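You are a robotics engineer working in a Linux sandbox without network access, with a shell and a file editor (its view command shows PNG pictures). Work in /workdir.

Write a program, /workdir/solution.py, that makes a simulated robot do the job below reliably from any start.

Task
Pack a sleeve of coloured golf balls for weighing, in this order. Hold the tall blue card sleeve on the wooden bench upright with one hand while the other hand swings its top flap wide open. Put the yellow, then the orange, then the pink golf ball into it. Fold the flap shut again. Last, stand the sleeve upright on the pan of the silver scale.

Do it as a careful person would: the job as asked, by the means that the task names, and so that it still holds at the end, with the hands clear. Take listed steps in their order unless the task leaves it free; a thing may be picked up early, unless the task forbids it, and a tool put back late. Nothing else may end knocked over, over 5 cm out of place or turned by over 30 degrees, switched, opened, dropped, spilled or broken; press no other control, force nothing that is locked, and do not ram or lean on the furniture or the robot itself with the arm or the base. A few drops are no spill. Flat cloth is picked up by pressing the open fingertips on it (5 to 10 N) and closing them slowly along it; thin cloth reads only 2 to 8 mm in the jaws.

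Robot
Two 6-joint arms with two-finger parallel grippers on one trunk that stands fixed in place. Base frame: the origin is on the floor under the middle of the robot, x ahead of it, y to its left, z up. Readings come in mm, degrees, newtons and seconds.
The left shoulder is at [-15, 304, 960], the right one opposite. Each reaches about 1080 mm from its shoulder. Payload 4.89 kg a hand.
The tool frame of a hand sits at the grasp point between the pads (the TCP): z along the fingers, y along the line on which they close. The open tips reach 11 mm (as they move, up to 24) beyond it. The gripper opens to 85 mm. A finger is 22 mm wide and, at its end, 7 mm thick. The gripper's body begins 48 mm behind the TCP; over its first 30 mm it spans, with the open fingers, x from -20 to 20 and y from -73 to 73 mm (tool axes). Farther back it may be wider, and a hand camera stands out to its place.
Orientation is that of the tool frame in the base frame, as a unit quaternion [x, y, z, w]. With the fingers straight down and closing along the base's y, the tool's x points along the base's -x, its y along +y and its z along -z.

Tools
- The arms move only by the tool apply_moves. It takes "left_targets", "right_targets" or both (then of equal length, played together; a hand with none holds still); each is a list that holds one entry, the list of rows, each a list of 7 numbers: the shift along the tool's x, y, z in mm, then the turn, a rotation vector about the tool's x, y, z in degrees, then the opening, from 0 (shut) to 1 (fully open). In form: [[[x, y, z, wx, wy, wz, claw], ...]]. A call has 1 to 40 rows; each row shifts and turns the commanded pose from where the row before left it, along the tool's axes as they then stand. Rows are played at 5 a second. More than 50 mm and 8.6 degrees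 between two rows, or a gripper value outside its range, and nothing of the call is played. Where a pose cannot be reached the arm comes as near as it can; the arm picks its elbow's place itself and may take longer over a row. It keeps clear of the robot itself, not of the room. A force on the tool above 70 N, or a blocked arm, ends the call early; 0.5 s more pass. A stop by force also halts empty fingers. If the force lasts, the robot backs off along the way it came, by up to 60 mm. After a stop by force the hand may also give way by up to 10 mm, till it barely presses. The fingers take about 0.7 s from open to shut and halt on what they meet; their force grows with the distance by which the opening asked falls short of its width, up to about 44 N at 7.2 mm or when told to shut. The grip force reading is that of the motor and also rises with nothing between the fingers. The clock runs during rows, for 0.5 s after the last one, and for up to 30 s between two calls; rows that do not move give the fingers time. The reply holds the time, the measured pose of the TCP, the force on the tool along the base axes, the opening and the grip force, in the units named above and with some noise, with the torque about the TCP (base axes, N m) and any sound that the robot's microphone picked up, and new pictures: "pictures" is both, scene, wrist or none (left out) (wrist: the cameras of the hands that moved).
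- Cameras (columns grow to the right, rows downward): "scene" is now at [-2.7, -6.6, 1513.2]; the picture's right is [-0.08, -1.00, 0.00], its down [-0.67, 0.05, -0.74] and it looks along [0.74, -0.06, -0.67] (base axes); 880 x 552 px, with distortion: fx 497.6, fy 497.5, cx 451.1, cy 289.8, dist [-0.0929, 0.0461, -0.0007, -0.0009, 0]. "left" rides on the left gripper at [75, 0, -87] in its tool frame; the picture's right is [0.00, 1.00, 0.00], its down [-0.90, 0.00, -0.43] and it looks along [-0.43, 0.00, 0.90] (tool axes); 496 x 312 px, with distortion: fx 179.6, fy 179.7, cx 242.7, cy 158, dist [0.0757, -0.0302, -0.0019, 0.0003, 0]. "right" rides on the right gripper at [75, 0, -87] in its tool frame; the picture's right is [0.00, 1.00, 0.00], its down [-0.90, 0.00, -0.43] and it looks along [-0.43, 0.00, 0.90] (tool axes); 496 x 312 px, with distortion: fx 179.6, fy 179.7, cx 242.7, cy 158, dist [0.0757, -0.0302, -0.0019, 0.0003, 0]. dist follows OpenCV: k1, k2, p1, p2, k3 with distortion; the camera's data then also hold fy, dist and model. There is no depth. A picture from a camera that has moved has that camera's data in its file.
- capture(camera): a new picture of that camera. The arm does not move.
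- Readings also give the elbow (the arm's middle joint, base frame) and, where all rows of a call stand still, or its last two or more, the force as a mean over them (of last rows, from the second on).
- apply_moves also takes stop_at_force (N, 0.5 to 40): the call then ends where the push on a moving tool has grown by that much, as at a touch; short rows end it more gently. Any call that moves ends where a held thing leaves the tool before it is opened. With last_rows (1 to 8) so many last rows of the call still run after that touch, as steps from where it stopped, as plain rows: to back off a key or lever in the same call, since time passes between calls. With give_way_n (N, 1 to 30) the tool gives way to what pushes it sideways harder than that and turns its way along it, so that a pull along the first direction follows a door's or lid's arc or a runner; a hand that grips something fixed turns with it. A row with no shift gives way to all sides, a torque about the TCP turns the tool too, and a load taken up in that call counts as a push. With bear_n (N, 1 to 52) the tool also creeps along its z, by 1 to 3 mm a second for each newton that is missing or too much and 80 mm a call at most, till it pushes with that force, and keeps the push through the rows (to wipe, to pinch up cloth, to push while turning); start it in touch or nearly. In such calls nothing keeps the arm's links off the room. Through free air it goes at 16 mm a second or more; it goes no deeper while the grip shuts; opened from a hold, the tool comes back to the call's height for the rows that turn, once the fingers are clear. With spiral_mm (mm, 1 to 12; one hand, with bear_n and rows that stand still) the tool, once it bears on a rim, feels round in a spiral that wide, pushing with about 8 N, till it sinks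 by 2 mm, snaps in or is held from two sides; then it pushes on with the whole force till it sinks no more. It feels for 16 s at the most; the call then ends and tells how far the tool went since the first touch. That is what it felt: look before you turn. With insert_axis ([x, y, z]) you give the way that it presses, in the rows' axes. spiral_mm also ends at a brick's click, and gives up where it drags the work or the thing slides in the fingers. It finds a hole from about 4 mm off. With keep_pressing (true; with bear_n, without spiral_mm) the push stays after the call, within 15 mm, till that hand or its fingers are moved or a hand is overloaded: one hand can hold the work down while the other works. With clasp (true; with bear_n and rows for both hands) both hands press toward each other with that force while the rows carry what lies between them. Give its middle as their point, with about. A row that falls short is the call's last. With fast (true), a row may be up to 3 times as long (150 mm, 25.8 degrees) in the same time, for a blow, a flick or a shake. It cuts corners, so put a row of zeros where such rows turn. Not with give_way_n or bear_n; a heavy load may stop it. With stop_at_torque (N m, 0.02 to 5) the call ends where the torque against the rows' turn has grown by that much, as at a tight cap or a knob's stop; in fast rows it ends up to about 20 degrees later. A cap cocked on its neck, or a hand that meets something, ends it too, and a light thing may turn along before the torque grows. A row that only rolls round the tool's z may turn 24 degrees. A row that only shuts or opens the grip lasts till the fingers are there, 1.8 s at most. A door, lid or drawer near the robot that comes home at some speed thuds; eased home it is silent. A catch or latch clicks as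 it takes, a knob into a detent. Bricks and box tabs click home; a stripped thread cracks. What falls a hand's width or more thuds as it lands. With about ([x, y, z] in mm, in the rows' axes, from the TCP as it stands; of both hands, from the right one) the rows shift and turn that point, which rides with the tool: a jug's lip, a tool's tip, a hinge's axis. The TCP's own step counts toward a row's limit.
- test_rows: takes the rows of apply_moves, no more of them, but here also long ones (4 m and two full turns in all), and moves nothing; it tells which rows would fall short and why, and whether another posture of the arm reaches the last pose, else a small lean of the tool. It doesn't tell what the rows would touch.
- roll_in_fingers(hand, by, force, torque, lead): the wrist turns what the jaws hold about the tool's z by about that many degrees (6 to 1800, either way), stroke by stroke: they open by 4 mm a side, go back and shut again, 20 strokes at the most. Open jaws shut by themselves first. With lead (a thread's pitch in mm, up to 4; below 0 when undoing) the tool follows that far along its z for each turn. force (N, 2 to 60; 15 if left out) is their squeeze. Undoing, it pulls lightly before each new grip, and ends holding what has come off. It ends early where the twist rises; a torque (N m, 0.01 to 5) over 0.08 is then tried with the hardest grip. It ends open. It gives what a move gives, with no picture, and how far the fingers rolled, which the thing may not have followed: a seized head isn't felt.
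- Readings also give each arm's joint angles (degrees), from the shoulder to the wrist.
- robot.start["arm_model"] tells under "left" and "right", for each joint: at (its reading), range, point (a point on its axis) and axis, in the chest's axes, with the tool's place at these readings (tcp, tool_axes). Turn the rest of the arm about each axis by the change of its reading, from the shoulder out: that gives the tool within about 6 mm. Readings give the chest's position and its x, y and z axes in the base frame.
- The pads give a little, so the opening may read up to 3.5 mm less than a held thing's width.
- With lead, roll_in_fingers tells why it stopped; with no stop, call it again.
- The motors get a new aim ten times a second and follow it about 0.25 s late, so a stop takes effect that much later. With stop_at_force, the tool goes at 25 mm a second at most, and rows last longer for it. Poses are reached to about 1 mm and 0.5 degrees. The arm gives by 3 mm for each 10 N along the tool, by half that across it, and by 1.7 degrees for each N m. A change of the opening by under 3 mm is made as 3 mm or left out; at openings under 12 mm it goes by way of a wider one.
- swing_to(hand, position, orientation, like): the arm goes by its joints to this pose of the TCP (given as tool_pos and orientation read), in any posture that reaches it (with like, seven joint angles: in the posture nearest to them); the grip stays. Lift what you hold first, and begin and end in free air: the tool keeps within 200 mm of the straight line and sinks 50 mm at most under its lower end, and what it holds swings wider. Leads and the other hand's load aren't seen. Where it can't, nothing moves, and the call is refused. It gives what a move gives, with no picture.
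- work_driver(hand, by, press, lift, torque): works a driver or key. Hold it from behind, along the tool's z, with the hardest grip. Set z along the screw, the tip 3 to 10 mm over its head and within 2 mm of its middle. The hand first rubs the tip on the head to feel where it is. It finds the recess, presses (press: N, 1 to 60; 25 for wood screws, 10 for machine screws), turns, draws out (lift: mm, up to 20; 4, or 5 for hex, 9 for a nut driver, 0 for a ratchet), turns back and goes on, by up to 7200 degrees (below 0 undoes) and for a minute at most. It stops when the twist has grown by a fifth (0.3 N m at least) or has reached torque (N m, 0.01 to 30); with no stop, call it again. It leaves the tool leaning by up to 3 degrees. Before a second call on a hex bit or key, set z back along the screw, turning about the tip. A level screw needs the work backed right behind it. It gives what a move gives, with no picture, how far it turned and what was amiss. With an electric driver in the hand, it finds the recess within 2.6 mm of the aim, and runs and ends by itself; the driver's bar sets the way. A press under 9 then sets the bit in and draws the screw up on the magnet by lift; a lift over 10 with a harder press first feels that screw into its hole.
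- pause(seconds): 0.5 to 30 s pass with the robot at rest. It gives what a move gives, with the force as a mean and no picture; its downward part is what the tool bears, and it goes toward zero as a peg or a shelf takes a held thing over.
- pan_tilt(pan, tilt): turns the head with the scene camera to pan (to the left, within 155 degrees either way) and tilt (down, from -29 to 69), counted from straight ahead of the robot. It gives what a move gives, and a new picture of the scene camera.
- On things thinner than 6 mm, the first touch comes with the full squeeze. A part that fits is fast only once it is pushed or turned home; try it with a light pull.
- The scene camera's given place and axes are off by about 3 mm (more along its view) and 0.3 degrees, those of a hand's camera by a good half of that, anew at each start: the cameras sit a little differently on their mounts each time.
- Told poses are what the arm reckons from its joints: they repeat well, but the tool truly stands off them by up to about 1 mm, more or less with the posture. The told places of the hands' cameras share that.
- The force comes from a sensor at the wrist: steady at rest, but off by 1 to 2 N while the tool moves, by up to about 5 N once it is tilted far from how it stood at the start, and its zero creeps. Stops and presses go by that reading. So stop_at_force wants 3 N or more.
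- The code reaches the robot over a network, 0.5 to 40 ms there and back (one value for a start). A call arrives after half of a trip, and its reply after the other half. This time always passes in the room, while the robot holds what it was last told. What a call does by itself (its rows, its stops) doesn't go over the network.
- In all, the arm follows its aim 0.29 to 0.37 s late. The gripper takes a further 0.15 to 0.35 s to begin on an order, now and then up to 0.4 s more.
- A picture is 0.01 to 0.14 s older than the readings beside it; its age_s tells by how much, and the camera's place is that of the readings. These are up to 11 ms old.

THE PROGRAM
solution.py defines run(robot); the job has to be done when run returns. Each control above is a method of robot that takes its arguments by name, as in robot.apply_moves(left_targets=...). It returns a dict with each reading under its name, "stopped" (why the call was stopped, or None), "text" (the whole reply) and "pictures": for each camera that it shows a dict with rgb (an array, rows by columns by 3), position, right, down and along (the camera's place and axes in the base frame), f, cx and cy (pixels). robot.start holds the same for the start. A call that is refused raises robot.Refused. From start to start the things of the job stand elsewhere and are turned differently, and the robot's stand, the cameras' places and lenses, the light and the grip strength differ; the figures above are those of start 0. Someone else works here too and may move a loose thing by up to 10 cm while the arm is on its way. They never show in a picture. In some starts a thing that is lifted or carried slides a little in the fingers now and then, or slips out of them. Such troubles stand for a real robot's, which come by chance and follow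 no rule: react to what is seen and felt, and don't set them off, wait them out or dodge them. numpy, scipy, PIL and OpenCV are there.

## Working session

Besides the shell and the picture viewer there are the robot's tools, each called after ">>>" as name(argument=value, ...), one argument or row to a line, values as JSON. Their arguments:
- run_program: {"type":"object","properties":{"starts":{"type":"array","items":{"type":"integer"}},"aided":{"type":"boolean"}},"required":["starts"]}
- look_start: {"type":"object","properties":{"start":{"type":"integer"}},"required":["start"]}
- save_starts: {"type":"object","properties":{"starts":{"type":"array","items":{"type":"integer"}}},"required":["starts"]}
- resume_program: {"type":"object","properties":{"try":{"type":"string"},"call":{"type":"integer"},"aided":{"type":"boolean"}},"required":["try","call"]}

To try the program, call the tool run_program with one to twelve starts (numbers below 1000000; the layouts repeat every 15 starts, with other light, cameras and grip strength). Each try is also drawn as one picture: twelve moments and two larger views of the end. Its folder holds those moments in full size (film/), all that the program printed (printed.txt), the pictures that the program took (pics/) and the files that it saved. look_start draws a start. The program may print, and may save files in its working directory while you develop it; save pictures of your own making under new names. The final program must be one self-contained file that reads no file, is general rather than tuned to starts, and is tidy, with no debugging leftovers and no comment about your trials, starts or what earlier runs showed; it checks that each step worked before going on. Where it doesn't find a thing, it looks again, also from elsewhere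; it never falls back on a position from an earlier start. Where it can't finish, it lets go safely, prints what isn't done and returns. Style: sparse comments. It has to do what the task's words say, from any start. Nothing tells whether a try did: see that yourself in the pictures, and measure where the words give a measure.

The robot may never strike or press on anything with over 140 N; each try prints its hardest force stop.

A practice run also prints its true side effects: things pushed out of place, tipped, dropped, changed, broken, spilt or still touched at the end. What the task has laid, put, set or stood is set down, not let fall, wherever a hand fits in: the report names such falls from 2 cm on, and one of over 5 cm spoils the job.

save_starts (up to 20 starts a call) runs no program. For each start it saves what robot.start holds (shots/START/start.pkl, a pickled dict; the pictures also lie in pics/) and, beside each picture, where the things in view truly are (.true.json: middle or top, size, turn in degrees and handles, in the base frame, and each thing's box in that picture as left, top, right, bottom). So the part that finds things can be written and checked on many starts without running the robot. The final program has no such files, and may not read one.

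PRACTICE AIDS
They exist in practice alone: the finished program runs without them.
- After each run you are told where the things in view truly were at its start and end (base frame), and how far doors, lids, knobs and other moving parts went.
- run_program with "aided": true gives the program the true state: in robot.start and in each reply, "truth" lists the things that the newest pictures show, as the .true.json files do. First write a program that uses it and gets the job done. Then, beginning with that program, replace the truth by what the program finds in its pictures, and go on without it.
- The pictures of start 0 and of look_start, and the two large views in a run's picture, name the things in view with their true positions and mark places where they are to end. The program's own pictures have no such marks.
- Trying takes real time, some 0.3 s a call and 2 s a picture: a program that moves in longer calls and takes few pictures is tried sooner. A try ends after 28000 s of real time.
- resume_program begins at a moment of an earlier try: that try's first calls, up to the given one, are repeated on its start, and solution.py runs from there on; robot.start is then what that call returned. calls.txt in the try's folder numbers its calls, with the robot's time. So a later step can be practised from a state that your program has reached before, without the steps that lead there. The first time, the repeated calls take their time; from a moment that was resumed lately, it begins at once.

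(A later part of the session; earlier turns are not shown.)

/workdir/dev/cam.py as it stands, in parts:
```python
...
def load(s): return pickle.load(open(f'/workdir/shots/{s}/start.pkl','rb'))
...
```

View /tmp/o.png

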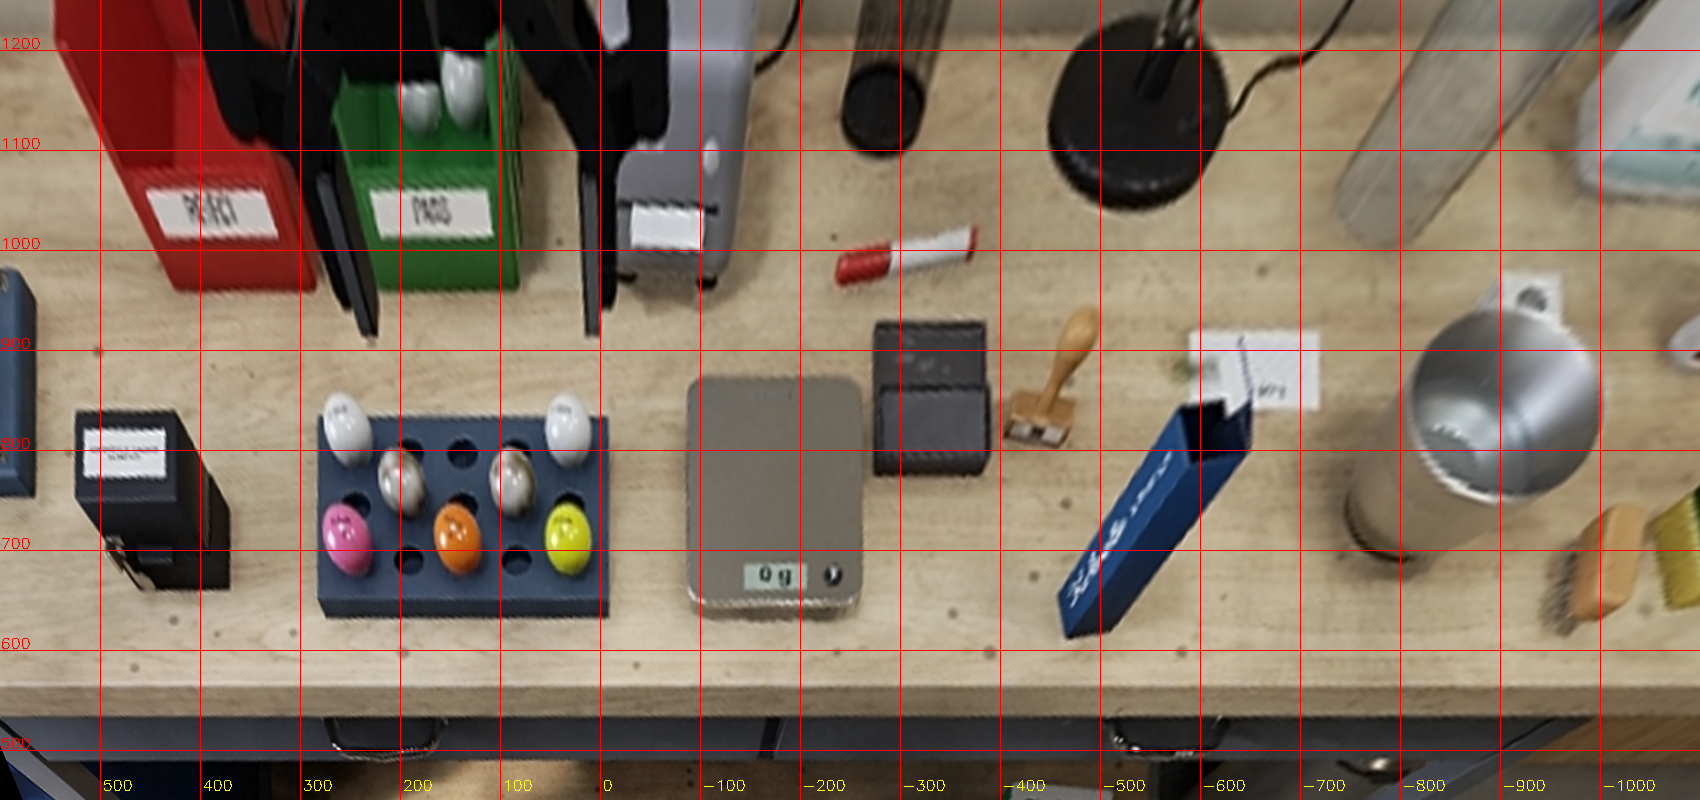

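```bash
cd /workdir; cat > dev/kin.py <<'E'
import numpy as np, pickle
from scipy.spatial.transform import Rotation as Ro
from scipy.optimize import least_squares
M=pickle.load(open('/workdir/shots/0/start.pkl','rb'))['arm_model']
O=np.array([0,0,960.])
def fk(h,q,pts=False):
    m=M[h]; R=np.eye(3); t=np.zeros(3); P=[]
    for i in range(7):
        p=np.array(m['point'][i]); a=np.array(m['axis'][i])
        P.append(R@p+t+O)
        if i==2: continue
        r=Ro.from_rotvec(a/np.linalg.norm(a)*np.radians(q[i]-m['at'][i])).as_matrix()
        t=t+R@(p-r@p); R=R@r
    p=R@np.array(m['tcp'])+t+O; A=R@np.array(m['tool_axes']).T
    return (p,A,np.array(P)) if pts else (p,A)
def ik(h,p,A,q0):
    idx=[0,1,3,4,5,6]
    def f(x):
        q=np.zeros(7); q[idx]=x; pp,AA=fk(h,q)
        return np.r_[pp-p,300*Ro.from_matrix(AA@A.T).as_rotvec()]
    r=least_squares(f,np.array(q0,float)[idx]); q=np.zeros(7); q[idx]=r.x
    return q,np.linalg.norm(r.fun)
def ori(az,tilt,roll=0):
    # tilt from straight down toward azimuth az; roll 0: camera below/behind
    return (Ro.from_euler('z',az,degrees=True)*Ro.from_euler('y',180-tilt,degrees=True)*Ro.from_euler('z',roll,degrees=True)).as_matrix()
E
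python3 -c "
import sys; sys.path.insert(0,'dev')
from kin import *
np.set_printoptions(precision=0,suppress=True,linewidth=200)
print(ori(0,0).round(2), ori(0,90,180).round(2))
for name,q0,roll in (('unflipped',[15,-17,0,100,20,90,15],0),('unflipped',[15,-17,0,100,20,90,150],180),('flipped',[15,0,0,120,200,-90,0],180)):
  print(name,roll)
  for p in ([570,-260,960],[670,-260,960],[700,-480,960],[758,-120,980]):
    for az in (-30,0,30,60,90):
        q,e=ik('right',np.array(p),ori(az,75,roll),q0); P=fk('right',q,True)[2]
        print(p,az,q,round(e,1),'elbow',P[3],'w1',P[4],P[5],'w2',P[6])
"

```

```text
[[-1.  0.  0.]
 [ 0.  1.  0.]
 [-0.  0. -1.]] [[-0. -0.  1.]
 [ 0. -1.  0.]
 [ 1.  0.  0.]]
unflipped 0
[570, -260, 960] -30 [ 23.  35.   0. 129. 230. 141.  19.] 0.0 elbow [ 281. -318. 1308.] w1 [ 380. -276.  931.] [ 330. -159.  931.] w2 [ 451. -191.  997.]
[570, -260, 960] 0 [   5. -198.    0.  218.   94.   95.    1.] 0.0 elbow [ 192. -401.  556.] w1 [ 322. -389.  926.] [ 310. -262.  926.] w2 [ 433. -260.  997.]
[570, -260, 960] 30 [ -18. -198.    0.  215.   85.   45.  -16.] 0.0 elbow [ 185. -452.  555.] w1 [ 294. -487.  930.] [ 332. -366.  930.] w2 [ 451. -329.  997.]
[570, -260, 960] 60 [-26. 146.   0. 220. 380.  16. -75.] 0.0 elbow [ 276. -518.  607.] w1 [ 310. -534.  997.] [ 366. -420.  997.] w2 [ 501. -379.  997.]
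[570, -260, 960] 90 [ -23.   20.    0.  111.   75.   27. -149.] 0.0 elbow [ 194. -470. 1360.] w1 [ 468. -588. 1106.] [ 518. -472. 1105.] w2 [ 570. -397.  997.]
[670, -260, 960] -30 [ 18.  40.   0. 115. 223. 136.  16.] 0.0 elbow [ 317. -327. 1286.] w1 [ 472. -275.  930.] [ 432. -155.  930.] w2 [ 551. -191.  997.]
[670, -260, 960] 0 [  4.  36.   0. 128. 239.  94.   1.] 0.0 elbow [ 310. -396. 1303.] w1 [ 419. -389.  926.] [ 410. -262.  926.] w2 [ 533. -260.  997.]
[670, -260, 960] 30 [-13.  35.   0. 129. 234.  49. -14.] 0.0 elbow [ 302. -469. 1306.] w1 [ 405. -493.  929.] [ 434. -369.  929.] w2 [ 551. -329.  997.]
[670, -260, 960] 60 [-21.  31.   0. 123. 185.  18. -57.] 0.0 elbow [ 268. -491. 1323.] w1 [ 428. -551.  971.] [ 473. -432.  971.] w2 [ 601. -379.  997.]
[670, -260, 960] 90 [ -19.   31.    0.   94.   74.   24. -144.] 0.0 elbow [ 266. -486. 1326.] w1 [ 568. -593. 1101.] [ 611. -473. 1101.] w2 [ 670. -397.  997.]
[700, -480, 960] -30 [-10.  38.   0. 122. 234. 109.   5.] 0.0 elbow [ 318. -460. 1295.] w1 [ 448. -483.  926.] [ 471. -358.  927.] w2 [ 581. -411.  997.]
[700, -480, 960] 0 [-27.  36.   0. 128. 237.  64.  -8.] 0.0 elbow [ 285. -529. 1303.] w1 [ 382. -579.  927.] [ 441. -467.  927.] w2 [ 563. -480.  997.]
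[700, -480, 960] 30 [-39.  36.   0. 123. 212.  26. -33.] 0.0 elbow [ 258. -569. 1306.] w1 [ 372. -660.  942.] [ 451. -560.  942.] w2 [ 581. -549.  997.]
[700, -480, 960] 60 [ -40.   27.    0.  105.   99.   18. -124.] 0.0 elbow [ 213. -539. 1338.] w1 [ 437. -726. 1077.] [ 518. -628. 1077.] w2 [ 631. -599.  997.]
[700, -480, 960] 90 [ -36.   43.    0.   70.   48.   38. -160.] 0.0 elbow [ 300. -583. 1270.] w1 [ 592. -793. 1114.] [ 666. -689. 1114.] w2 [ 700. -617.  997.]
[758, -120, 980] -30 [ 28.  49.   0.  88. 200. 145.  23.] 0.0 elbow [ 339. -263. 1239.] w1 [ 576. -136.  953.] [516. -24. 954.] w2 [ 639.  -51. 1017.]
[758, -120, 980] 0 [ 19.  43.   0. 103. 220. 108.   5.] 0.0 elbow [ 332. -320. 1271.] w1 [ 539. -249.  946.] [ 498. -129.  946.] w2 [ 621. -120. 1017.]
[758, -120, 980] 30 [  6.  41.   0. 108. 222.  66.  -7.] 0.0 elbow [ 336. -386. 1281.] w1 [ 540. -366.  947.] [ 527. -240.  947.] w2 [ 639. -189. 1017.]
[758, -120, 980] 60 [ -4.  43.   0. 101. 202.  30. -28.] 0.0 elbow [ 349. -431. 1272.] w1 [ 582. -446.  957.] [ 590. -319.  957.] w2 [ 689. -239. 1017.]
[758, -120, 980] 90 [  -6.   39.    0.   84.  103.   16. -111.] 0.0 elbow [ 325. -439. 1291.] w1 [ 652. -471. 1077.] [ 664. -345. 1077.] w2 [ 758. -257. 1017.]
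unflipped 180
[570, -260, 960] -30 [ 23.  35.   0. 129. 230. 141. 199.] 0.0 elbow [ 281. -318. 1308.] w1 [ 380. -276.  931.] [ 330. -159.  931.] w2 [ 451. -191.  997.]
[570, -260, 960] 0 [  5.  33.   0. 142. 250.  95. 181.] 0.0 elbow [ 290. -392. 1317.] w1 [ 322. -389.  926.] [ 310. -262.  926.] w2 [ 433. -260.  997.]
[570, -260, 960] 30 [-18.  32.   0. 145. 246.  45. 164.] 0.0 elbow [ 276. -481. 1321.] w1 [ 294. -487.  930.] [ 332. -366.  930.] w2 [ 451. -329.  997.]
[570, -260, 960] 60 [-26.  18.   0. 141. 174.  16. 105.] 0.0 elbow [ 184. -473. 1363.] w1 [ 310. -534.  997.] [ 366. -420.  997.] w2 [ 501. -379.  997.]
[570, -260, 960] 90 [-23.  20.   0. 111.  75.  27.  31.] 0.0 elbow [ 194. -470. 1360.] w1 [ 468. -588. 1105.] [ 518. -472. 1105.] w2 [ 570. -397.  997.]
[670, -260, 960] -30 [ 18.  40.   0. 115. 223. 136. 196.] 0.0 elbow [ 317. -327. 1286.] w1 [ 472. -275.  930.] [ 432. -155.  930.] w2 [ 551. -191.  997.]
[670, -260, 960] 0 [  4.  36.   0. 128. 239.  94. 181.] 0.0 elbow [ 310. -396. 1302.] w1 [ 419. -389.  926.] [ 410. -262.  926.] w2 [ 533. -260.  997.]
[670, -260, 960] 30 [-13.  35.   0. 129. 234.  49. 166.] 0.0 elbow [ 302. -469. 1306.] w1 [ 405. -493.  929.] [ 434. -369.  929.] w2 [ 551. -329.  997.]
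[670, -260, 960] 60 [-21.  31.   0. 123. 185.  18. 123.] 0.0 elbow [ 269. -491. 1323.] w1 [ 428. -551.  971.] [ 473. -432.  971.] w2 [ 601. -379.  997.]
[670, -260, 960] 90 [-19.  31.   0.  94.  74.  24.  36.] 0.0 elbow [ 266. -486. 1326.] w1 [ 569. -593. 1101.] [ 611. -473. 1101.] w2 [ 670. -397.  997.]
[700, -480, 960] -30 [-10.  38.   0. 122. 234. 109. 185.] 0.0 elbow [ 318. -460. 1295.] w1 [ 448. -483.  926.] [ 471. -358.  926.] w2 [ 581. -411.  997.]
[700, -480, 960] 0 [-27.  36.   0. 128. 237.  64. 172.] 0.0 elbow [ 285. -529. 1303.] w1 [ 382. -579.  927.] [ 441. -467.  927.] w2 [ 563. -480.  997.]
[700, -480, 960] 30 [-39.  36.   0. 123. 212.  26. 147.] 0.0 elbow [ 258. -569. 1305.] w1 [ 372. -660.  942.] [ 451. -560.  942.] w2 [ 581. -549.  997.]
[700, -480, 960] 60 [-40.  27.   0. 105.  99.  18.  56.] 0.0 elbow [ 213. -539. 1338.] w1 [ 437. -726. 1077.] [ 518. -628. 1077.] w2 [ 631. -599.  997.]
[700, -480, 960] 90 [-36.  43.   0.  70.  48.  38.  20.] 0.0 elbow [ 300. -583. 1270.] w1 [ 592. -793. 1114.] [ 666. -689. 1113.] w2 [ 700. -617.  997.]
[758, -120, 980] -30 [ 28.  49.   0.  88. 200. 145. 203.] 0.0 elbow [ 339. -263. 1239.] w1 [ 575. -137.  953.] [516. -24. 953.] w2 [ 639.  -51. 1017.]
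[758, -120, 980] 0 [ 19.  43.   0. 103. 220. 108. 185.] 0.0 elbow [ 332. -320. 1271.] w1 [ 539. -249.  946.] [ 498. -129.  946.] w2 [ 621. -120. 1017.]
[758, -120, 980] 30 [  6.  41.   0. 108. 222.  66. 173.] 0.0 elbow [ 336. -386. 1281.] w1 [ 540. -366.  947.] [ 527. -240.  947.] w2 [ 639. -189. 1017.]
[758, -120, 980] 60 [ -4.  43.   0. 101. 202.  30. 152.] 0.0 elbow [ 349. -431. 1272.] w1 [ 582. -446.  957.] [ 590. -319.  957.] w2 [ 689. -239. 1017.]
[758, -120, 980] 90 [ -6.  39.   0.  84. 103.  16.  69.] 0.0 elbow [ 326. -439. 1291.] w1 [ 652. -471. 1077.] [ 664. -345. 1077.] w2 [ 758. -257. 1017.]
flipped 180
[570, -260, 960] -30 [  23.  123.    0. -112.  257. -141.   19.] 0.0 elbow [ 386. -274.  729.] w1 [ 455. -244. 1114.] [ 405. -127. 1114.] w2 [ 451. -191.  997.]
[570, -260, 960] 0 [   5.  123.    0. -129.  249.  -95.    1.] 0.0 elbow [ 415. -380.  729.] w1 [ 374. -384. 1119.] [ 362. -258. 1119.] w2 [ 433. -260.  997.]
[570, -260, 960] 30 [ -18.  123.    0. -129.  243.  -45.  -16.] 0.0 elbow [ 400. -520.  725.] w1 [ 364. -509. 1116.] [ 403. -388. 1116.] w2 [ 451. -329.  997.]
[570, -260, 960] 60 [ -26.  130.    0. -109.  216.  -16.  -75.] 0.0 elbow [ 354. -555.  684.] w1 [ 484. -619. 1048.] [ 540. -505. 1048.] w2 [ 501. -379.  997.]
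[570, -260, 960] 90 [ -23.   47.    0.   95.  266.  -27. -149.] 0.0 elbow [ 349. -537. 1248.] w1 [ 571. -633.  940.] [ 622. -516.  940.] w2 [ 570. -397.  997.]
[670, -260, 960] -30 [  18.  120.    0.  -98.  269. -136.   16.] 0.0 elbow [ 408. -297.  750.] w1 [ 543. -252. 1115.] [ 503. -131. 1115.] w2 [ 551. -191.  997.]
[670, -260, 960] 0 [   4.  123.    0. -115.  263.  -94.    1.] 0.0 elbow [ 417. -389.  731.] w1 [ 471. -385. 1119.] [ 462. -258. 1119.] w2 [ 533. -260.  997.]
[670, -260, 960] 30 [ -13.  123.    0. -113.  259.  -49.  -14.] 0.0 elbow [ 410. -494.  730.] w1 [ 472. -508. 1117.] [ 501. -385. 1116.] w2 [ 551. -329.  997.]
[670, -260, 960] 60 [-21. 122.   0. -91. 242. -18. -58.] 0.0 elbow [ 401. -541.  737.] w1 [ 588. -612. 1075.] [ 633. -493. 1074.] w2 [ 601. -379.  997.]
[670, -260, 960] 90 [ -19.  125.    0.  -72.  183.  -24. -144.] 0.0 elbow [ 388. -529.  713.] w1 [ 687. -634.  945.] [ 729. -515.  945.] w2 [ 670. -397.  997.]
[700, -480, 960] -30 [ -10.  122.    0. -109.  267. -109.    5.] 0.0 elbow [ 417. -478.  737.] w1 [ 502. -493. 1119.] [ 524. -368. 1119.] w2 [ 581. -411.  997.]
[700, -480, 960] 0 [ -27.  123.    0. -114.  262.  -64.   -8.] 0.0 elbow [ 381. -579.  731.] w1 [ 433. -606. 1118.] [ 492. -493. 1118.] w2 [ 563. -480.  997.]
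[700, -480, 960] 30 [-39. 121.   0. -99. 256. -26. -33.] 0.0 elbow [ 349. -641.  740.] w1 [ 465. -733. 1103.] [ 544. -634. 1103.] w2 [ 581. -549.  997.]
[700, -480, 960] 60 [ -40.   54.    0.   74.  275.  -18. -124.] 0.0 elbow [ 329. -635. 1209.] w1 [ 566. -834.  969.] [ 648. -736.  969.] w2 [ 631. -599.  997.]
[700, -480, 960] 90 [ -36.   67.    0.   52.  234.  -38. -160.] 0.0 elbow [ 383. -643. 1124.] w1 [ 660. -841.  932.] [ 734. -738.  932.] w2 [ 700. -617.  997.]
[758, -120, 980] -30 [  28.  105.    0.  -62.  286. -145.   23.] 0.0 elbow [ 418. -221.  847.] w1 [ 655.  -94. 1132.] [ 595.   18. 1132.] w2 [ 639.  -51. 1017.]
[758, -120, 980] 0 [  19.  114.    0.  -87.  281. -108.    5.] 0.0 elbow [ 426. -288.  788.] w1 [ 591. -231. 1139.] [ 550. -111. 1139.] w2 [ 621. -120. 1017.]
[758, -120, 980] 30 [  6. 115.   0. -92. 277. -66.  -7.] 0.0 elbow [ 442. -376.  779.] w1 [ 596. -361. 1139.] [ 584. -234. 1139.] w2 [ 639. -189. 1017.]
[758, -120, 980] 60 [ -4. 111.   0. -75. 274. -30. -28.] 0.0 elbow [ 457. -438.  810.] w1 [ 685. -453. 1128.] [ 693. -326. 1128.] w2 [ 689. -239. 1017.]
[758, -120, 980] 90 [  -6.  102.    0.  -33.  229.  -16. -111.] 0.0 elbow [ 474. -454.  871.] w1 [ 839. -489. 1008.] [ 852. -363. 1008.] w2 [ 758. -257. 1017.]
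```

```bash
cd /workdir; cat > dev/lib.py <<'E'
import numpy as np, cv2
from scipy.spatial.transform import Rotation as Ro
np.set_printoptions(precision=1,suppress=True,linewidth=200)
UP=np.array([0,0,1.])
def heading(a):
    return np.array([np.cos(np.radians(a)),np.sin(np.radians(a)),0.])
def ori(az,tilt,roll=0):
    return Ro.from_euler('ZYZ',[az,180-tilt,roll],degrees=True)
class Bot:
    def __init__(s,robot):
        s.r=robot; s.now=robot.start
        s.claw={h:min(1,s.now[h+'_grip_width']/85) for h in ('left','right')}
    def pose(s,h):
        return np.array(s.now[h+'_tool_pos']),Ro.from_quat(s.now[h+'_orientation'])
    def rows(s,h,way,step,turn):
        p,R=s.pose(h); out=[]
        for q,Q in way:
            Q=R if Q is None else Q
            w=(R.inv()*Q).as_rotvec(degrees=True)
            n=max(1,int(np.ceil(max(np.linalg.norm(q-p)/step,np.linalg.norm(w)/turn))))
            for i in range(n):
                Ri=R*Ro.from_rotvec(w*i/n,degrees=True)
                out.append([*Ri.inv().apply((q-p)/n),*(w/n),s.claw[h]])
            p,R=np.array(q,float),Q
        return [[float(v) for v in r] for r in out]
    def go(s,h,way,step=40,turn=8,claw=None,wait=0,tag='',**kw):
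        if claw is not None: s.claw[h]=claw
        rows=s.rows(h,way,step,turn)+[[0,0,0,0,0,0,s.claw[h]]]*wait
        for i in range(0,len(rows),40):
            s.now=s.r.apply_moves(**{h+'_targets':[rows[i:i+40]]},**kw)
            if s.now['stopped']: break
        s.log(h,tag,way[-1][0] if way else None)
        return s.now
    def log(s,h,tag,aim=None):
        n=s.now
        print(f"{n['t']:.1f} {h} {tag}",n[h+'_tool_pos'],'err',None if aim is None else np.array(n[h+'_tool_pos'])-aim,'F',n[h+'_contact_force'],'T',n[h+'_ft_torque'],'w',n[h+'_grip_width'],n[h+'_finger_force'],'J',n[h+'_joint angles'],n['stopped'], [l for l in n['text'].split('\n') if not l.startswith(('left_','right_','chest','head','t:'))])
    def grip(s,h,mm,wait=0,**kw):
        s.claw[h]=mm/85
        s.now=s.r.apply_moves(**{h+'_targets':[[[0,0,0,0,0,0,s.claw[h]]]*(1+wait)]},**kw)
        s.log(h,'grip')
def thing(r,name):
    T=r['truth']
    if isinstance(T,dict): T=T.get('things',T)
    return [t for t in T if t['name']==name]
E
cat > dev/e1.py <<'E'
def run(robot):
    b=Bot(robot)
    print(robot.start['truth'])
    s=thing(robot.start,'ball sleeve')[0]; c=np.array(s['centre']); psi=s['yaw']
    pan=np.array(thing(robot.start,'kitchen scale pan')[0]['top'])
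    g=np.array([c[0],c[1],972.])
    R=ori(psi,60)
    b.go('left',[(np.array([400,200,1224.]),None)])
    b.go('right',[(g-heading(psi)*220+UP*140,R)],pictures='both')
    b.go('right',[(g-heading(psi)*90+UP*10,R)],pictures='both')
    b.go('right',[(g,R)],step=20,pictures='both')
    b.grip('right',52)
    b.grip('right',45,wait=2,pictures='both')
    print(b.now['text']); print(b.now.keys()); print(b.now['truth'])
    w=pan+[-135,-140,0]; w[2]=972
    R=ori(40,60)
    b.go('right',[(g+UP*8,None),(w+UP*8,R)],step=15,wait=3)
    b.go('right',[(w-UP*5,R)],step=2,stop_at_force=3,pictures='both')
    print(b.now['truth'])
    L=ori(-50,35)
    top=w.copy(); top[2]=1033
    b.go('left',[(top+heading(130)*120+UP*120,L)],claw=0,pictures='both')
    b.go('left',[(top+heading(130)*70+UP*40,L)],pictures='both')
    print(b.now['truth'])
E
cat dev/lib.py dev/e1.py > solution.py
```

```text
(no output)
```

>>> run_program(
  starts=[7],
  aided=true,
)

```text
start 7: the program ran to its end; ended at 19 s after 10 calls; force stops 0; side effects: sleeve is still touched; picture: runs/002_start7/film.png
truly, at the start (base frame, mm): ball sleeve middle [672.0, -301.0, 966.0], turned 42.0 degrees; sleeve end flap middle [675.0, -304.0, 1052.0], turned to 44.8 degrees (shut 0.0, open 150.0); golf ball middle [669.0, 128.0, 935.0], turned -100.0 degrees; golf ball middle [669.0, 230.0, 935.0], turned -110.0 degrees; golf ball middle [669.0, 333.0, 935.0], turned -79.0 degrees; kitchen scale pan top [758.0, -70.0, 918.0], turned -90.0 degrees; kitchen scale tare button middle [654.0, -125.0, 919.0], slid to -0.0 (shut 0.0, open 2.0); rubber stamp middle [820.0, -330.0, 939.0], turned -99.0 degrees
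truly, at the end (base frame, mm): ball sleeve middle [625.0, -210.0, 967.0], turned 41.0 degrees; sleeve end flap middle [628.0, -213.0, 1052.0], turned to 44.5 degrees (shut 0.0, open 150.0); golf ball middle [669.0, 128.0, 935.0], turned -100.0 degrees; golf ball middle [669.0, 230.0, 935.0], turned -110.0 degrees; golf ball middle [669.0, 333.0, 935.0], turned -79.0 degrees; kitchen scale pan top [758.0, -70.0, 918.0], turned -90.0 degrees; kitchen scale tare button middle [654.0, -125.0, 919.0], slid to -0.0 (shut 0.0, open 2.0); kitchen scale middle [740.0, -70.0, 909.0], turned -90.0 degrees; ink pad middle [845.0, -225.0, 908.0], turned -90.0 degrees; rubber stamp middle [820.0, -330.0, 939.0], turned -99.0 degrees; marker pen middle [980.0, -200.0, 909.0], turned 102.0 degrees; golf ball middle [771.0, 128.0, 935.0], turned -112.0 degrees; label printer power button middle [940.0, 1.0, 983.0], slid to -0.0 (shut 0.0, open 2.0); golf ball middle [720.0, 179.0, 935.0], turned -107.0 degrees; right test bench drawer middle [765.0, -554.0, 777.0], slid to 0.0 (shut 0.0, open 415.0); index card middle [880.0, -550.0, 900.0], turned 90.0 degrees
truly, parts that move: sleeve end flap turns from 0 (shut) to 150 (open) degrees: 44.8 at the start, 44.5 to 44.8 on the way, 44.5 at the end; kitchen scale tare button slides from 0 (shut) to 2 (open) mm: -0 at the start, -0 to -0 on the way, -0 at the end; right test bench drawer slides from 0 (shut) to 415 (open) mm: 0 at the start, 0 to 0 on the way, 0 at the end; label printer power button slides from 0 (shut) to 2 (open) mm: -0 at the start, -0 to -0 on the way, -0 at the end
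 -180.0]"]
[{'name': 'ball sleeve', 'centre': [625.0, -210.0, 967.0], 'size': [47.0, 47.0, 133.0], 'yaw': 41.0, 'tilt': 0, 'foot_top_z': [900.0, 1033.0]}, {'name': 'sleeve end flap', 'centre': [628.0, -213.0, 1052.0], 'handles': [[620.0, -204.0, 1064.0]], 'moves': 'turns', 'axis': [0.75, 0.66, 0.0], 'pivot': [640.0, -228.0, 1033.0], 'now': 44.5, 'shut_open': [0.0, 150.0]}, {'name': 'golf ball', 'centre': [669.0, 128.0, 935.0], 'size': [43.0, 43.0, 43.0], 'yaw': -100.0, 'tilt': 70, 'foot_top_z': [905.0, 965.0]}, {'name': 'golf ball', 'centre': [669.0, 230.0, 935.0], 'size': [43.0, 43.0, 43.0], 'yaw': -110.0, 'tilt': 70, 'foot_top_z': [905.0, 966.0]}, {'name': 'golf ball', 'centre': [669.0, 333.0, 935.0], 'size': [43.0, 43.0, 43.0], 'yaw': -79.0, 'tilt': 70, 'foot_top_z': [907.0, 964.0]}, {'name': 'kitchen scale pan', 'top': [758.0, -70.0, 918.0], 'size': [146.0, 140.0], 'yaw': -90.0}, {'name': 'kitchen scale tare button', 'centre': [654.0, -125.0, 919.0], 'handles': [[654.0, -125.0, 921.0]], 'moves': 'slides', 'axis': [0.0, 0.0, -1.0], 'now': -0.0, 'shut_open': [0.0, 2.0]}, {'name': 'kitchen scale', 'centre': [740.0, -70.0, 909.0], 'size': [170.0, 220.0, 18.0], 'yaw': -90.0, 'tilt': 0, 'foot_top_z': [900.0, 918.0]}, {'name': 'ink pad', 'centre': [845.0, -225.0, 908.0], 'size': [110.0, 144.0, 16.0], 'yaw': -90.0, 'tilt': 0, 'foot_top_z': [900.0, 916.0]}, {'name': 'rubber stamp', 'centre': [820.0, -330.0, 939.0], 'size': [62.0, 32.0, 78.0], 'yaw': -99.0, 'tilt': 0, 'foot_top_z': [900.0, 978.0], 'handles': [[820.0, -330.0, 961.0]]}, {'name': 'marker pen', 'centre': [980.0, -200.0, 909.0], 'size': [135.0, 20.0, 18.0], 'yaw': 102.0, 'tilt': 0, 'foot_top_z': [900.0, 918.0]}, {'name': 'golf ball', 'centre': [771.0, 128.0, 935.0], 'size': [42.0, 42.0, 42.0], 'yaw': -112.0, 'tilt':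 70, 'foot_top_z': [905.0, 965.0]}, {'name': 'label printer power button', 'centre': [940.0, 1.0, 983.0], 'handles': [[939.0, 1.0, 983.0]], 'moves': 'slides', 'axis': [1.0, -0.07, 0.0], 'now': -0.0, 'shut_open': [0.0, 2.0]}, {'name': 'golf ball', 'centre': [720.0, 179.0, 935.0], 'size': [43.0, 43.0, 43.0], 'yaw': -107.0, 'tilt': 70, 'foot_top_z': [907.0, 963.0]}, {'name': 'right test bench drawer', 'centre': [765.0, -554.0, 777.0], 'handles': [[584.0, -554.0, 798.0]], 'moves': 'slides', 'axis': [-1.0, 0.0, 0.0], 'now': 0.0, 'shut_open': [0.0, 415.0]}, {'name': 'index card', 'centre': [880.0, -550.0, 900.0], 'size': [127.0, 76.0, 1.0], 'yaw': 90.0, 'tilt': 0, 'foot_top_z': [900.0, 901.0]}]
```

```bash
cd /workdir/runs/002_start7; ls . pics film; cat calls.txt | cut -c1-200; grep -v "^\[{" printed.txt | cut -c1-420
```

```text
.:
calls.txt
film
film.png
pics
printed.txt
solution.py

film:
00_0s.png
01_4s.png
02_4s.png
03_5s.png
04_7s.png
05_10s.png
06_10s.png
07_15s.png
08_18s.png
09_19s.png
10_19s.png
11_19s.png

pics:
000_left.json
000_left.png
000_right.json
000_right.png
000_scene.json
000_scene.png
002_right.json
002_right.png
002_scene.json
002_scene.png
003_right.json
003_right.png
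003_scene.json
003_scene.png
004_right.json
004_right.png
004_scene.json
004_scene.png
006_right.json
006_right.png
006_scene.json
006_scene.png
008_right.json
008_right.png
008_scene.json
008_scene.png
009_left.json
009_left.png
009_scene.json
009_scene.png
010_left.json
010_left.png
010_scene.json
010_scene.png
1 1.2 s apply_moves
2 3.6 s apply_moves
3 5.2 s apply_moves
4 6.9 s apply_moves
5 8.3 s apply_moves
6 10.5 s apply_moves
7 13.3 s apply_moves
8 15.2 s apply_moves
9 17.8 s apply_moves
10 19.0 s apply_moves
1.2 left  [399.5, 199.9, 1223.7] err [-0.5 -0.1 -0.3] F [-0.1, 0.2, 0.4] T [0.0, -0.05, 0.01] w 85.3 0.2 J [13.5, -13.6, 0.0, 89.9, 76.4, 89.7, 13.5] None ["left joints allow a turn about the tool's z of: [180.0, -160.0]"]
3.6 right  [508.8, -448.1, 1112.5] err [0.3 0.1 0.5] F [2.6, -0.1, 4.5] T [-0.45, 0.43, 0.21] w 85.3 0.0 J [-53.3, -23.2, 0.0, 128.2, 96.1, 30.3, -100.6] None ["right joints allow a turn about the tool's z of: [270.0, -70.0]"]
5.2 right  [604.0, -360.8, 981.7] err [-1.1  0.4 -0.3] F [2.2, -0.9, 5.1] T [-0.44, 0.44, 0.25] w 85.3 0.1 J [-31.5, 8.0, 0.0, 137.0, 171.0, 34.0, -59.7] None ["right joints allow a turn about the tool's z of: [230.0, -110.0]"]
6.9 right  [672.0, -301.0, 972.0] err [0. 0. 0.] F [2.2, -0.4, 4.4] T [-0.42, 0.39, 0.21] w 85.3 0.0 J [-19.7, 20.3, 0.0, 127.0, 186.7, 40.3, -42.5] None ["right joints allow a turn about the tool's z of: [210.0, -130.0]"]
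8.3 right grip [671.9, -301.5, 971.7] err None F [2.6, -0.6, 4.1] T [-0.39, 0.41, 0.26] w 52.5 0.6 J [-19.8, 20.3, 0.0, 127.0, 186.8, 40.3, -42.6] None ["right joints allow a turn about the tool's z of: [210.0, -130.0]"]
10.5 right grip [671.9, -301.5, 971.8] err None F [2.5, -0.7, 4.0] T [-0.38, 0.37, 0.24] w 51.3 12.4 J [-19.8, 20.3, 0.0, 127.0, 186.8, 40.2, -42.6] None ["right joints allow a turn about the tool's z of: [210.0, -130.0]"]
t: 10.5
left_tool_pos: [400.0, 199.7, 1223.8]
left_orientation: [-0.001, 1.0, 0.0, 0.0]
left_contact_force: [-0.1, 0.1, 0.4]
left_mean force: [-0.1, 0.12, 0.28]
left_ft_torque: [-0.04, -0.02, 0.01]
left_grip_width: 85.3
left_finger_force: 0.0
left_joint angles: [13.6, -13.4, 0.0, 89.8, 76.4, 90.0, 13.7]
left_elbow: [-37.9, 436.0, 1373.0]
right_tool_pos: [671.9, -301.5, 971.8]
right_orientation: [-0.308, 0.809, 0.18, 0.467]
right_contact_force: [2.5, -0.7, 4.0]
right_mean force: [2.66, -0.52, 4.24]
right_ft_torque: [-0.38, 0.37, 0.24]
right_grip_width: 51.3
right_finger_force: 12.4
right_joint angles: [-19.8, 20.3, 0.0, 127.0, 186.8, 40.2, -42.6]
right_elbow: [201.1, -463.0, 1359.0]
right joints allow a turn about the tool's z of: [210.0, -130.0]
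chest position: [0.1, 0.1, 960.1]
chest axes: [[1.0, 0.0, 0.0], [0.0, 1.0, 0.0], [0.0, 0.0, 1.0]]
head pan, tilt: [2.1, 46.3]
dict_keys(['stopped', 'text', 't', 'left_tool_pos', 'left_orientation', 'left_contact_force', 'left_mean force', 'left_ft_torque', 'left_grip_width', 'left_finger_force', 'left_joint angles', 'left_elbow', 'right_tool_pos', 'right_orientation', 'right_contact_force', 'right_mean force', 'right_ft_torque', 'right_grip_width', 'right_finger_force', 'right_joint angles', 'right_elbow', "right joints allow a turn about t
13.3 right  [623.5, -210.0, 979.9] err [ 0.5  0.  -0.1] F [2.5, -1.1, 3.7] T [-0.32, 0.36, 0.27] w 51.3 11.9 J [-8.6, 17.4, 0.0, 132.8, 199.1, 49.2, -29.6] None ["right joints allow a turn about the tool's z of: [200.0, -140.0]"]
15.2 right  [623.6, -210.1, 971.8] err [ 0.6 -0.1  4.8] F [2.5, -0.5, 5.9] T [-0.5, 0.47, 0.21] w 51.3 12.9 J [-8.7, 18.8, 0.0, 133.1, 200.7, 49.2, -29.6] stopped in row 7 (right hand): the force on the tool changed by as much as was asked; the commanded pose now lies on the row's line, as far along as the tool got ["right joints allow a turn about the tool's z of: [200.0, -140.0]", "stopped in row 7 (right hand): th
17.8 left  [545.4, -118.2, 1152.1] err [-0.5 -0.1 -0.9] F [-0.2, -0.3, -1.3] T [0.03, -0.08, -0.09] w 0.0 18.9 J [34.3, 14.1, 0.0, 87.1, 135.0, 81.2, -13.1] None ["left joints allow a turn about the tool's z of: [160.0, -180.0]"]
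19.0 left  [578.5, -157.0, 1074.5] err [ 0.5 -0.6  1.5] F [0.1, -0.2, -1.5] T [0.0, -0.06, -0.11] w 0.0 18.4 J [35.5, 23.7, 0.0, 86.3, 144.4, 81.8, -12.0] None ["left joints allow a turn about the tool's z of: [160.0, -180.0]"]
```

View /workdir/runs/002_start7/film.png

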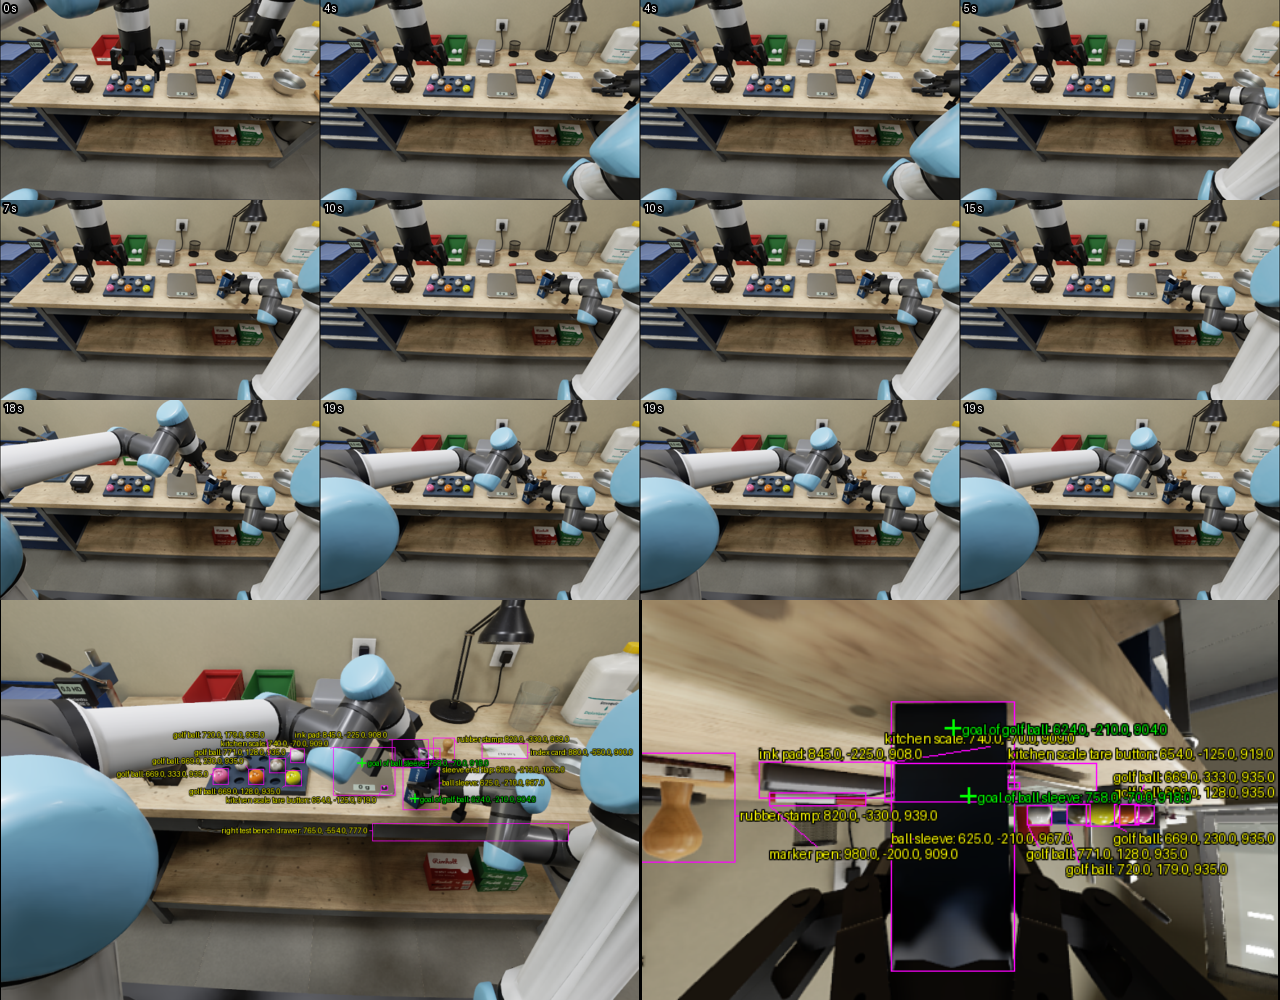

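```bash
cd /workdir; cat > dev/mont.py <<'E'
import sys
from PIL import Image, ImageDraw
# mont.py out cols scale file[:x0,y0,x1,y1[:zoom]]...
out,cols,sc=sys.argv[1],int(sys.argv[2]),float(sys.argv[3]); ims=[]
for a in sys.argv[4:]:
    p=a.split(':'); im=Image.open(p[0]).convert('RGB'); z=sc
    if len(p)>1 and p[1]: im=im.crop(tuple(map(int,p[1].split(','))))
    if len(p)>2: z=float(p[2])
    im=im.resize((int(im.width*z),int(im.height*z)),Image.BICUBIC)
    ImageDraw.Draw(im).text((3,3),p[0][-32:],fill=(255,0,0)); ims.append(im)
w=max(i.width for i in ims); h=max(i.height for i in ims)
W=Image.new('RGB',(w*cols,h*((len(ims)+cols-1)//cols)))
for k,i in enumerate(ims): W.paste(i,((k%cols)*w,(k//cols)*h))
W.save(out)
E
cd runs/002_start7/pics; python3 ../../../dev/mont.py /tmp/a.png 3 1.2 002_right.png 003_right.png 004_right.png 006_right.png 009_left.png 010_left.png 004_scene.png:540,150,738,275:3 006_scene.png:540,150,738,275:3 010_scene.png:500,150,698,275:3
```

```text
(no output)
```

View /tmp/a.png

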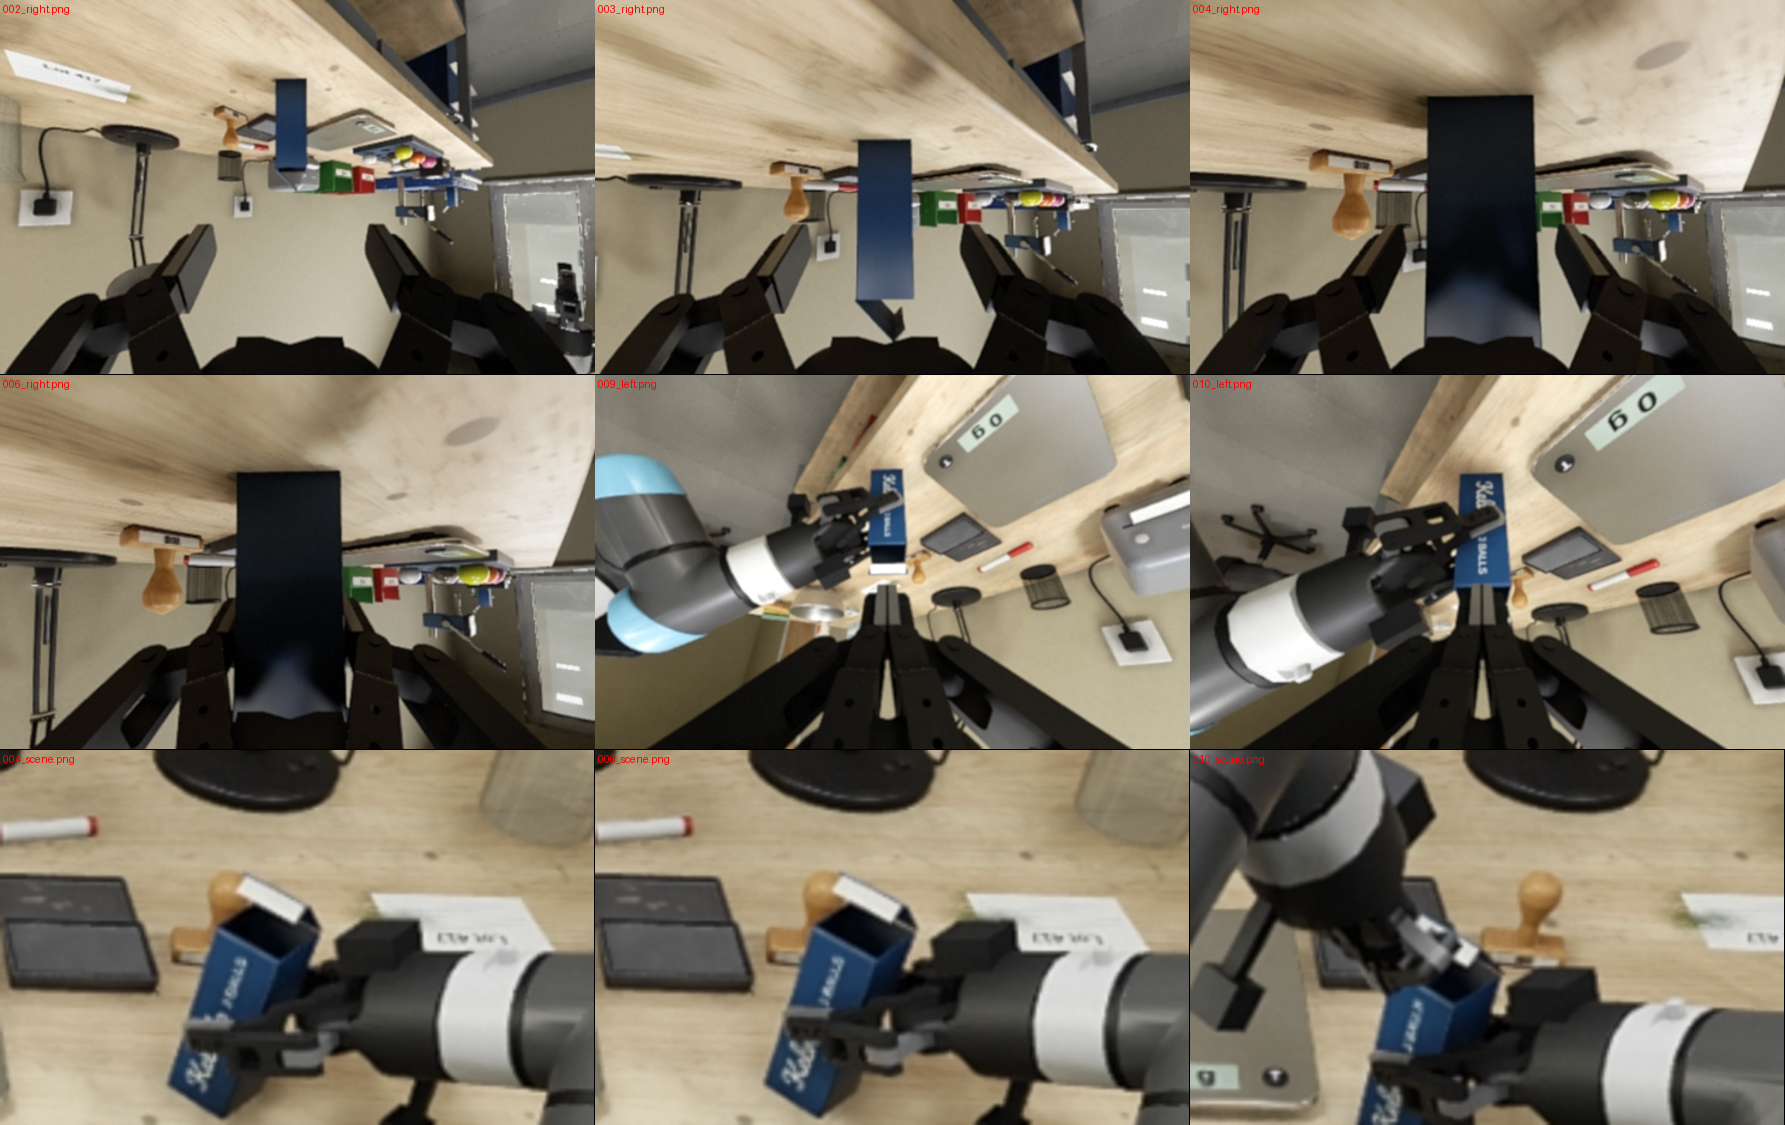

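```bash
cd /workdir; python3 - <<'E'
s=open('dev/lib.py').read()
s=s.replace("if not l.startswith(('left_','right_','chest','head','t:'))])","if not l.startswith(('left','right','chest','head','t:','stopped'))], brief(n))")
s=s.replace("n['stopped'],","(n['stopped'] or '')[:60],")
s+='''
def brief(n):
    if 'truth' not in n: return ''
    o=''
    for t in n['truth']:
        if t['name']=='ball sleeve': o+=f" S{t['centre']} y{t['yaw']} t{t['tilt']}"
        if t['name']=='sleeve end flap': o+=f" FLAP {t['now']}"
    return o
'''
open('dev/lib.py','w').write(s)
E
cat > dev/e2.py <<'E'
def run(robot):
    b=Bot(robot)
    s=thing(robot.start,'ball sleeve')[0]; c=np.array(s['centre']); psi=s['yaw']
    pan=np.array(thing(robot.start,'kitchen scale pan')[0]['top'])
    g=np.array([c[0],c[1],972.])
    R=ori(psi,60)
    b.go('left',[(np.array([400,200,1224.]),None)])
    b.go('right',[(g-heading(psi)*220+UP*140,R)])
    b.go('right',[(g-heading(psi)*90+UP*10,R)])
    for d in (16,8,12):
        b.go('right',[(g-heading(psi)*d,R)],step=20)
        b.grip('right',53)
        b.grip('right',45,wait=2,pictures='scene')
        b.grip('right',42,wait=2)
        if d!=12: b.grip('right',70)
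    w=pan+[-135,-140,0]; w[2]=972
    R=ori(40,60)
    g=g-heading(psi)*12; wt=w-heading(40)*12
    b.go('right',[(g+UP*8,None),(wt+UP*8,R)],step=15,wait=3)
    b.go('right',[(wt-UP*5,R)],step=2,stop_at_force=3,pictures='both')
    L=ori(-50,30)
    f=heading(130)
    hinge=w-f*23.5; hinge[2]=1033
    def tip(x,z):
        return hinge+f*x+UP*z-L.apply([0,0,24])
    b.go('left',[(tip(120,120),L)],claw=0)
    b.go('left',[(tip(65,14),L)],pictures='both')
    for x,z in [(55,12),(47,12),(40,17),(30,24),(18,28),(5,28),(-5,24),(-12,18),(-16,14),(-19,12)]:
        b.go('left',[(tip(x,z),L)],step=5,pictures='scene',tag=f'{x},{z}')
    b.go('left',[(tip(0,30),L),(tip(50,70),L)],step=10,pictures='both')
    for i in range(3):
        robot.pause(seconds=3); print(brief(robot.capture(camera='scene')))
E
cat dev/lib.py dev/e2.py > solution.py
```

```text
(no output)
```

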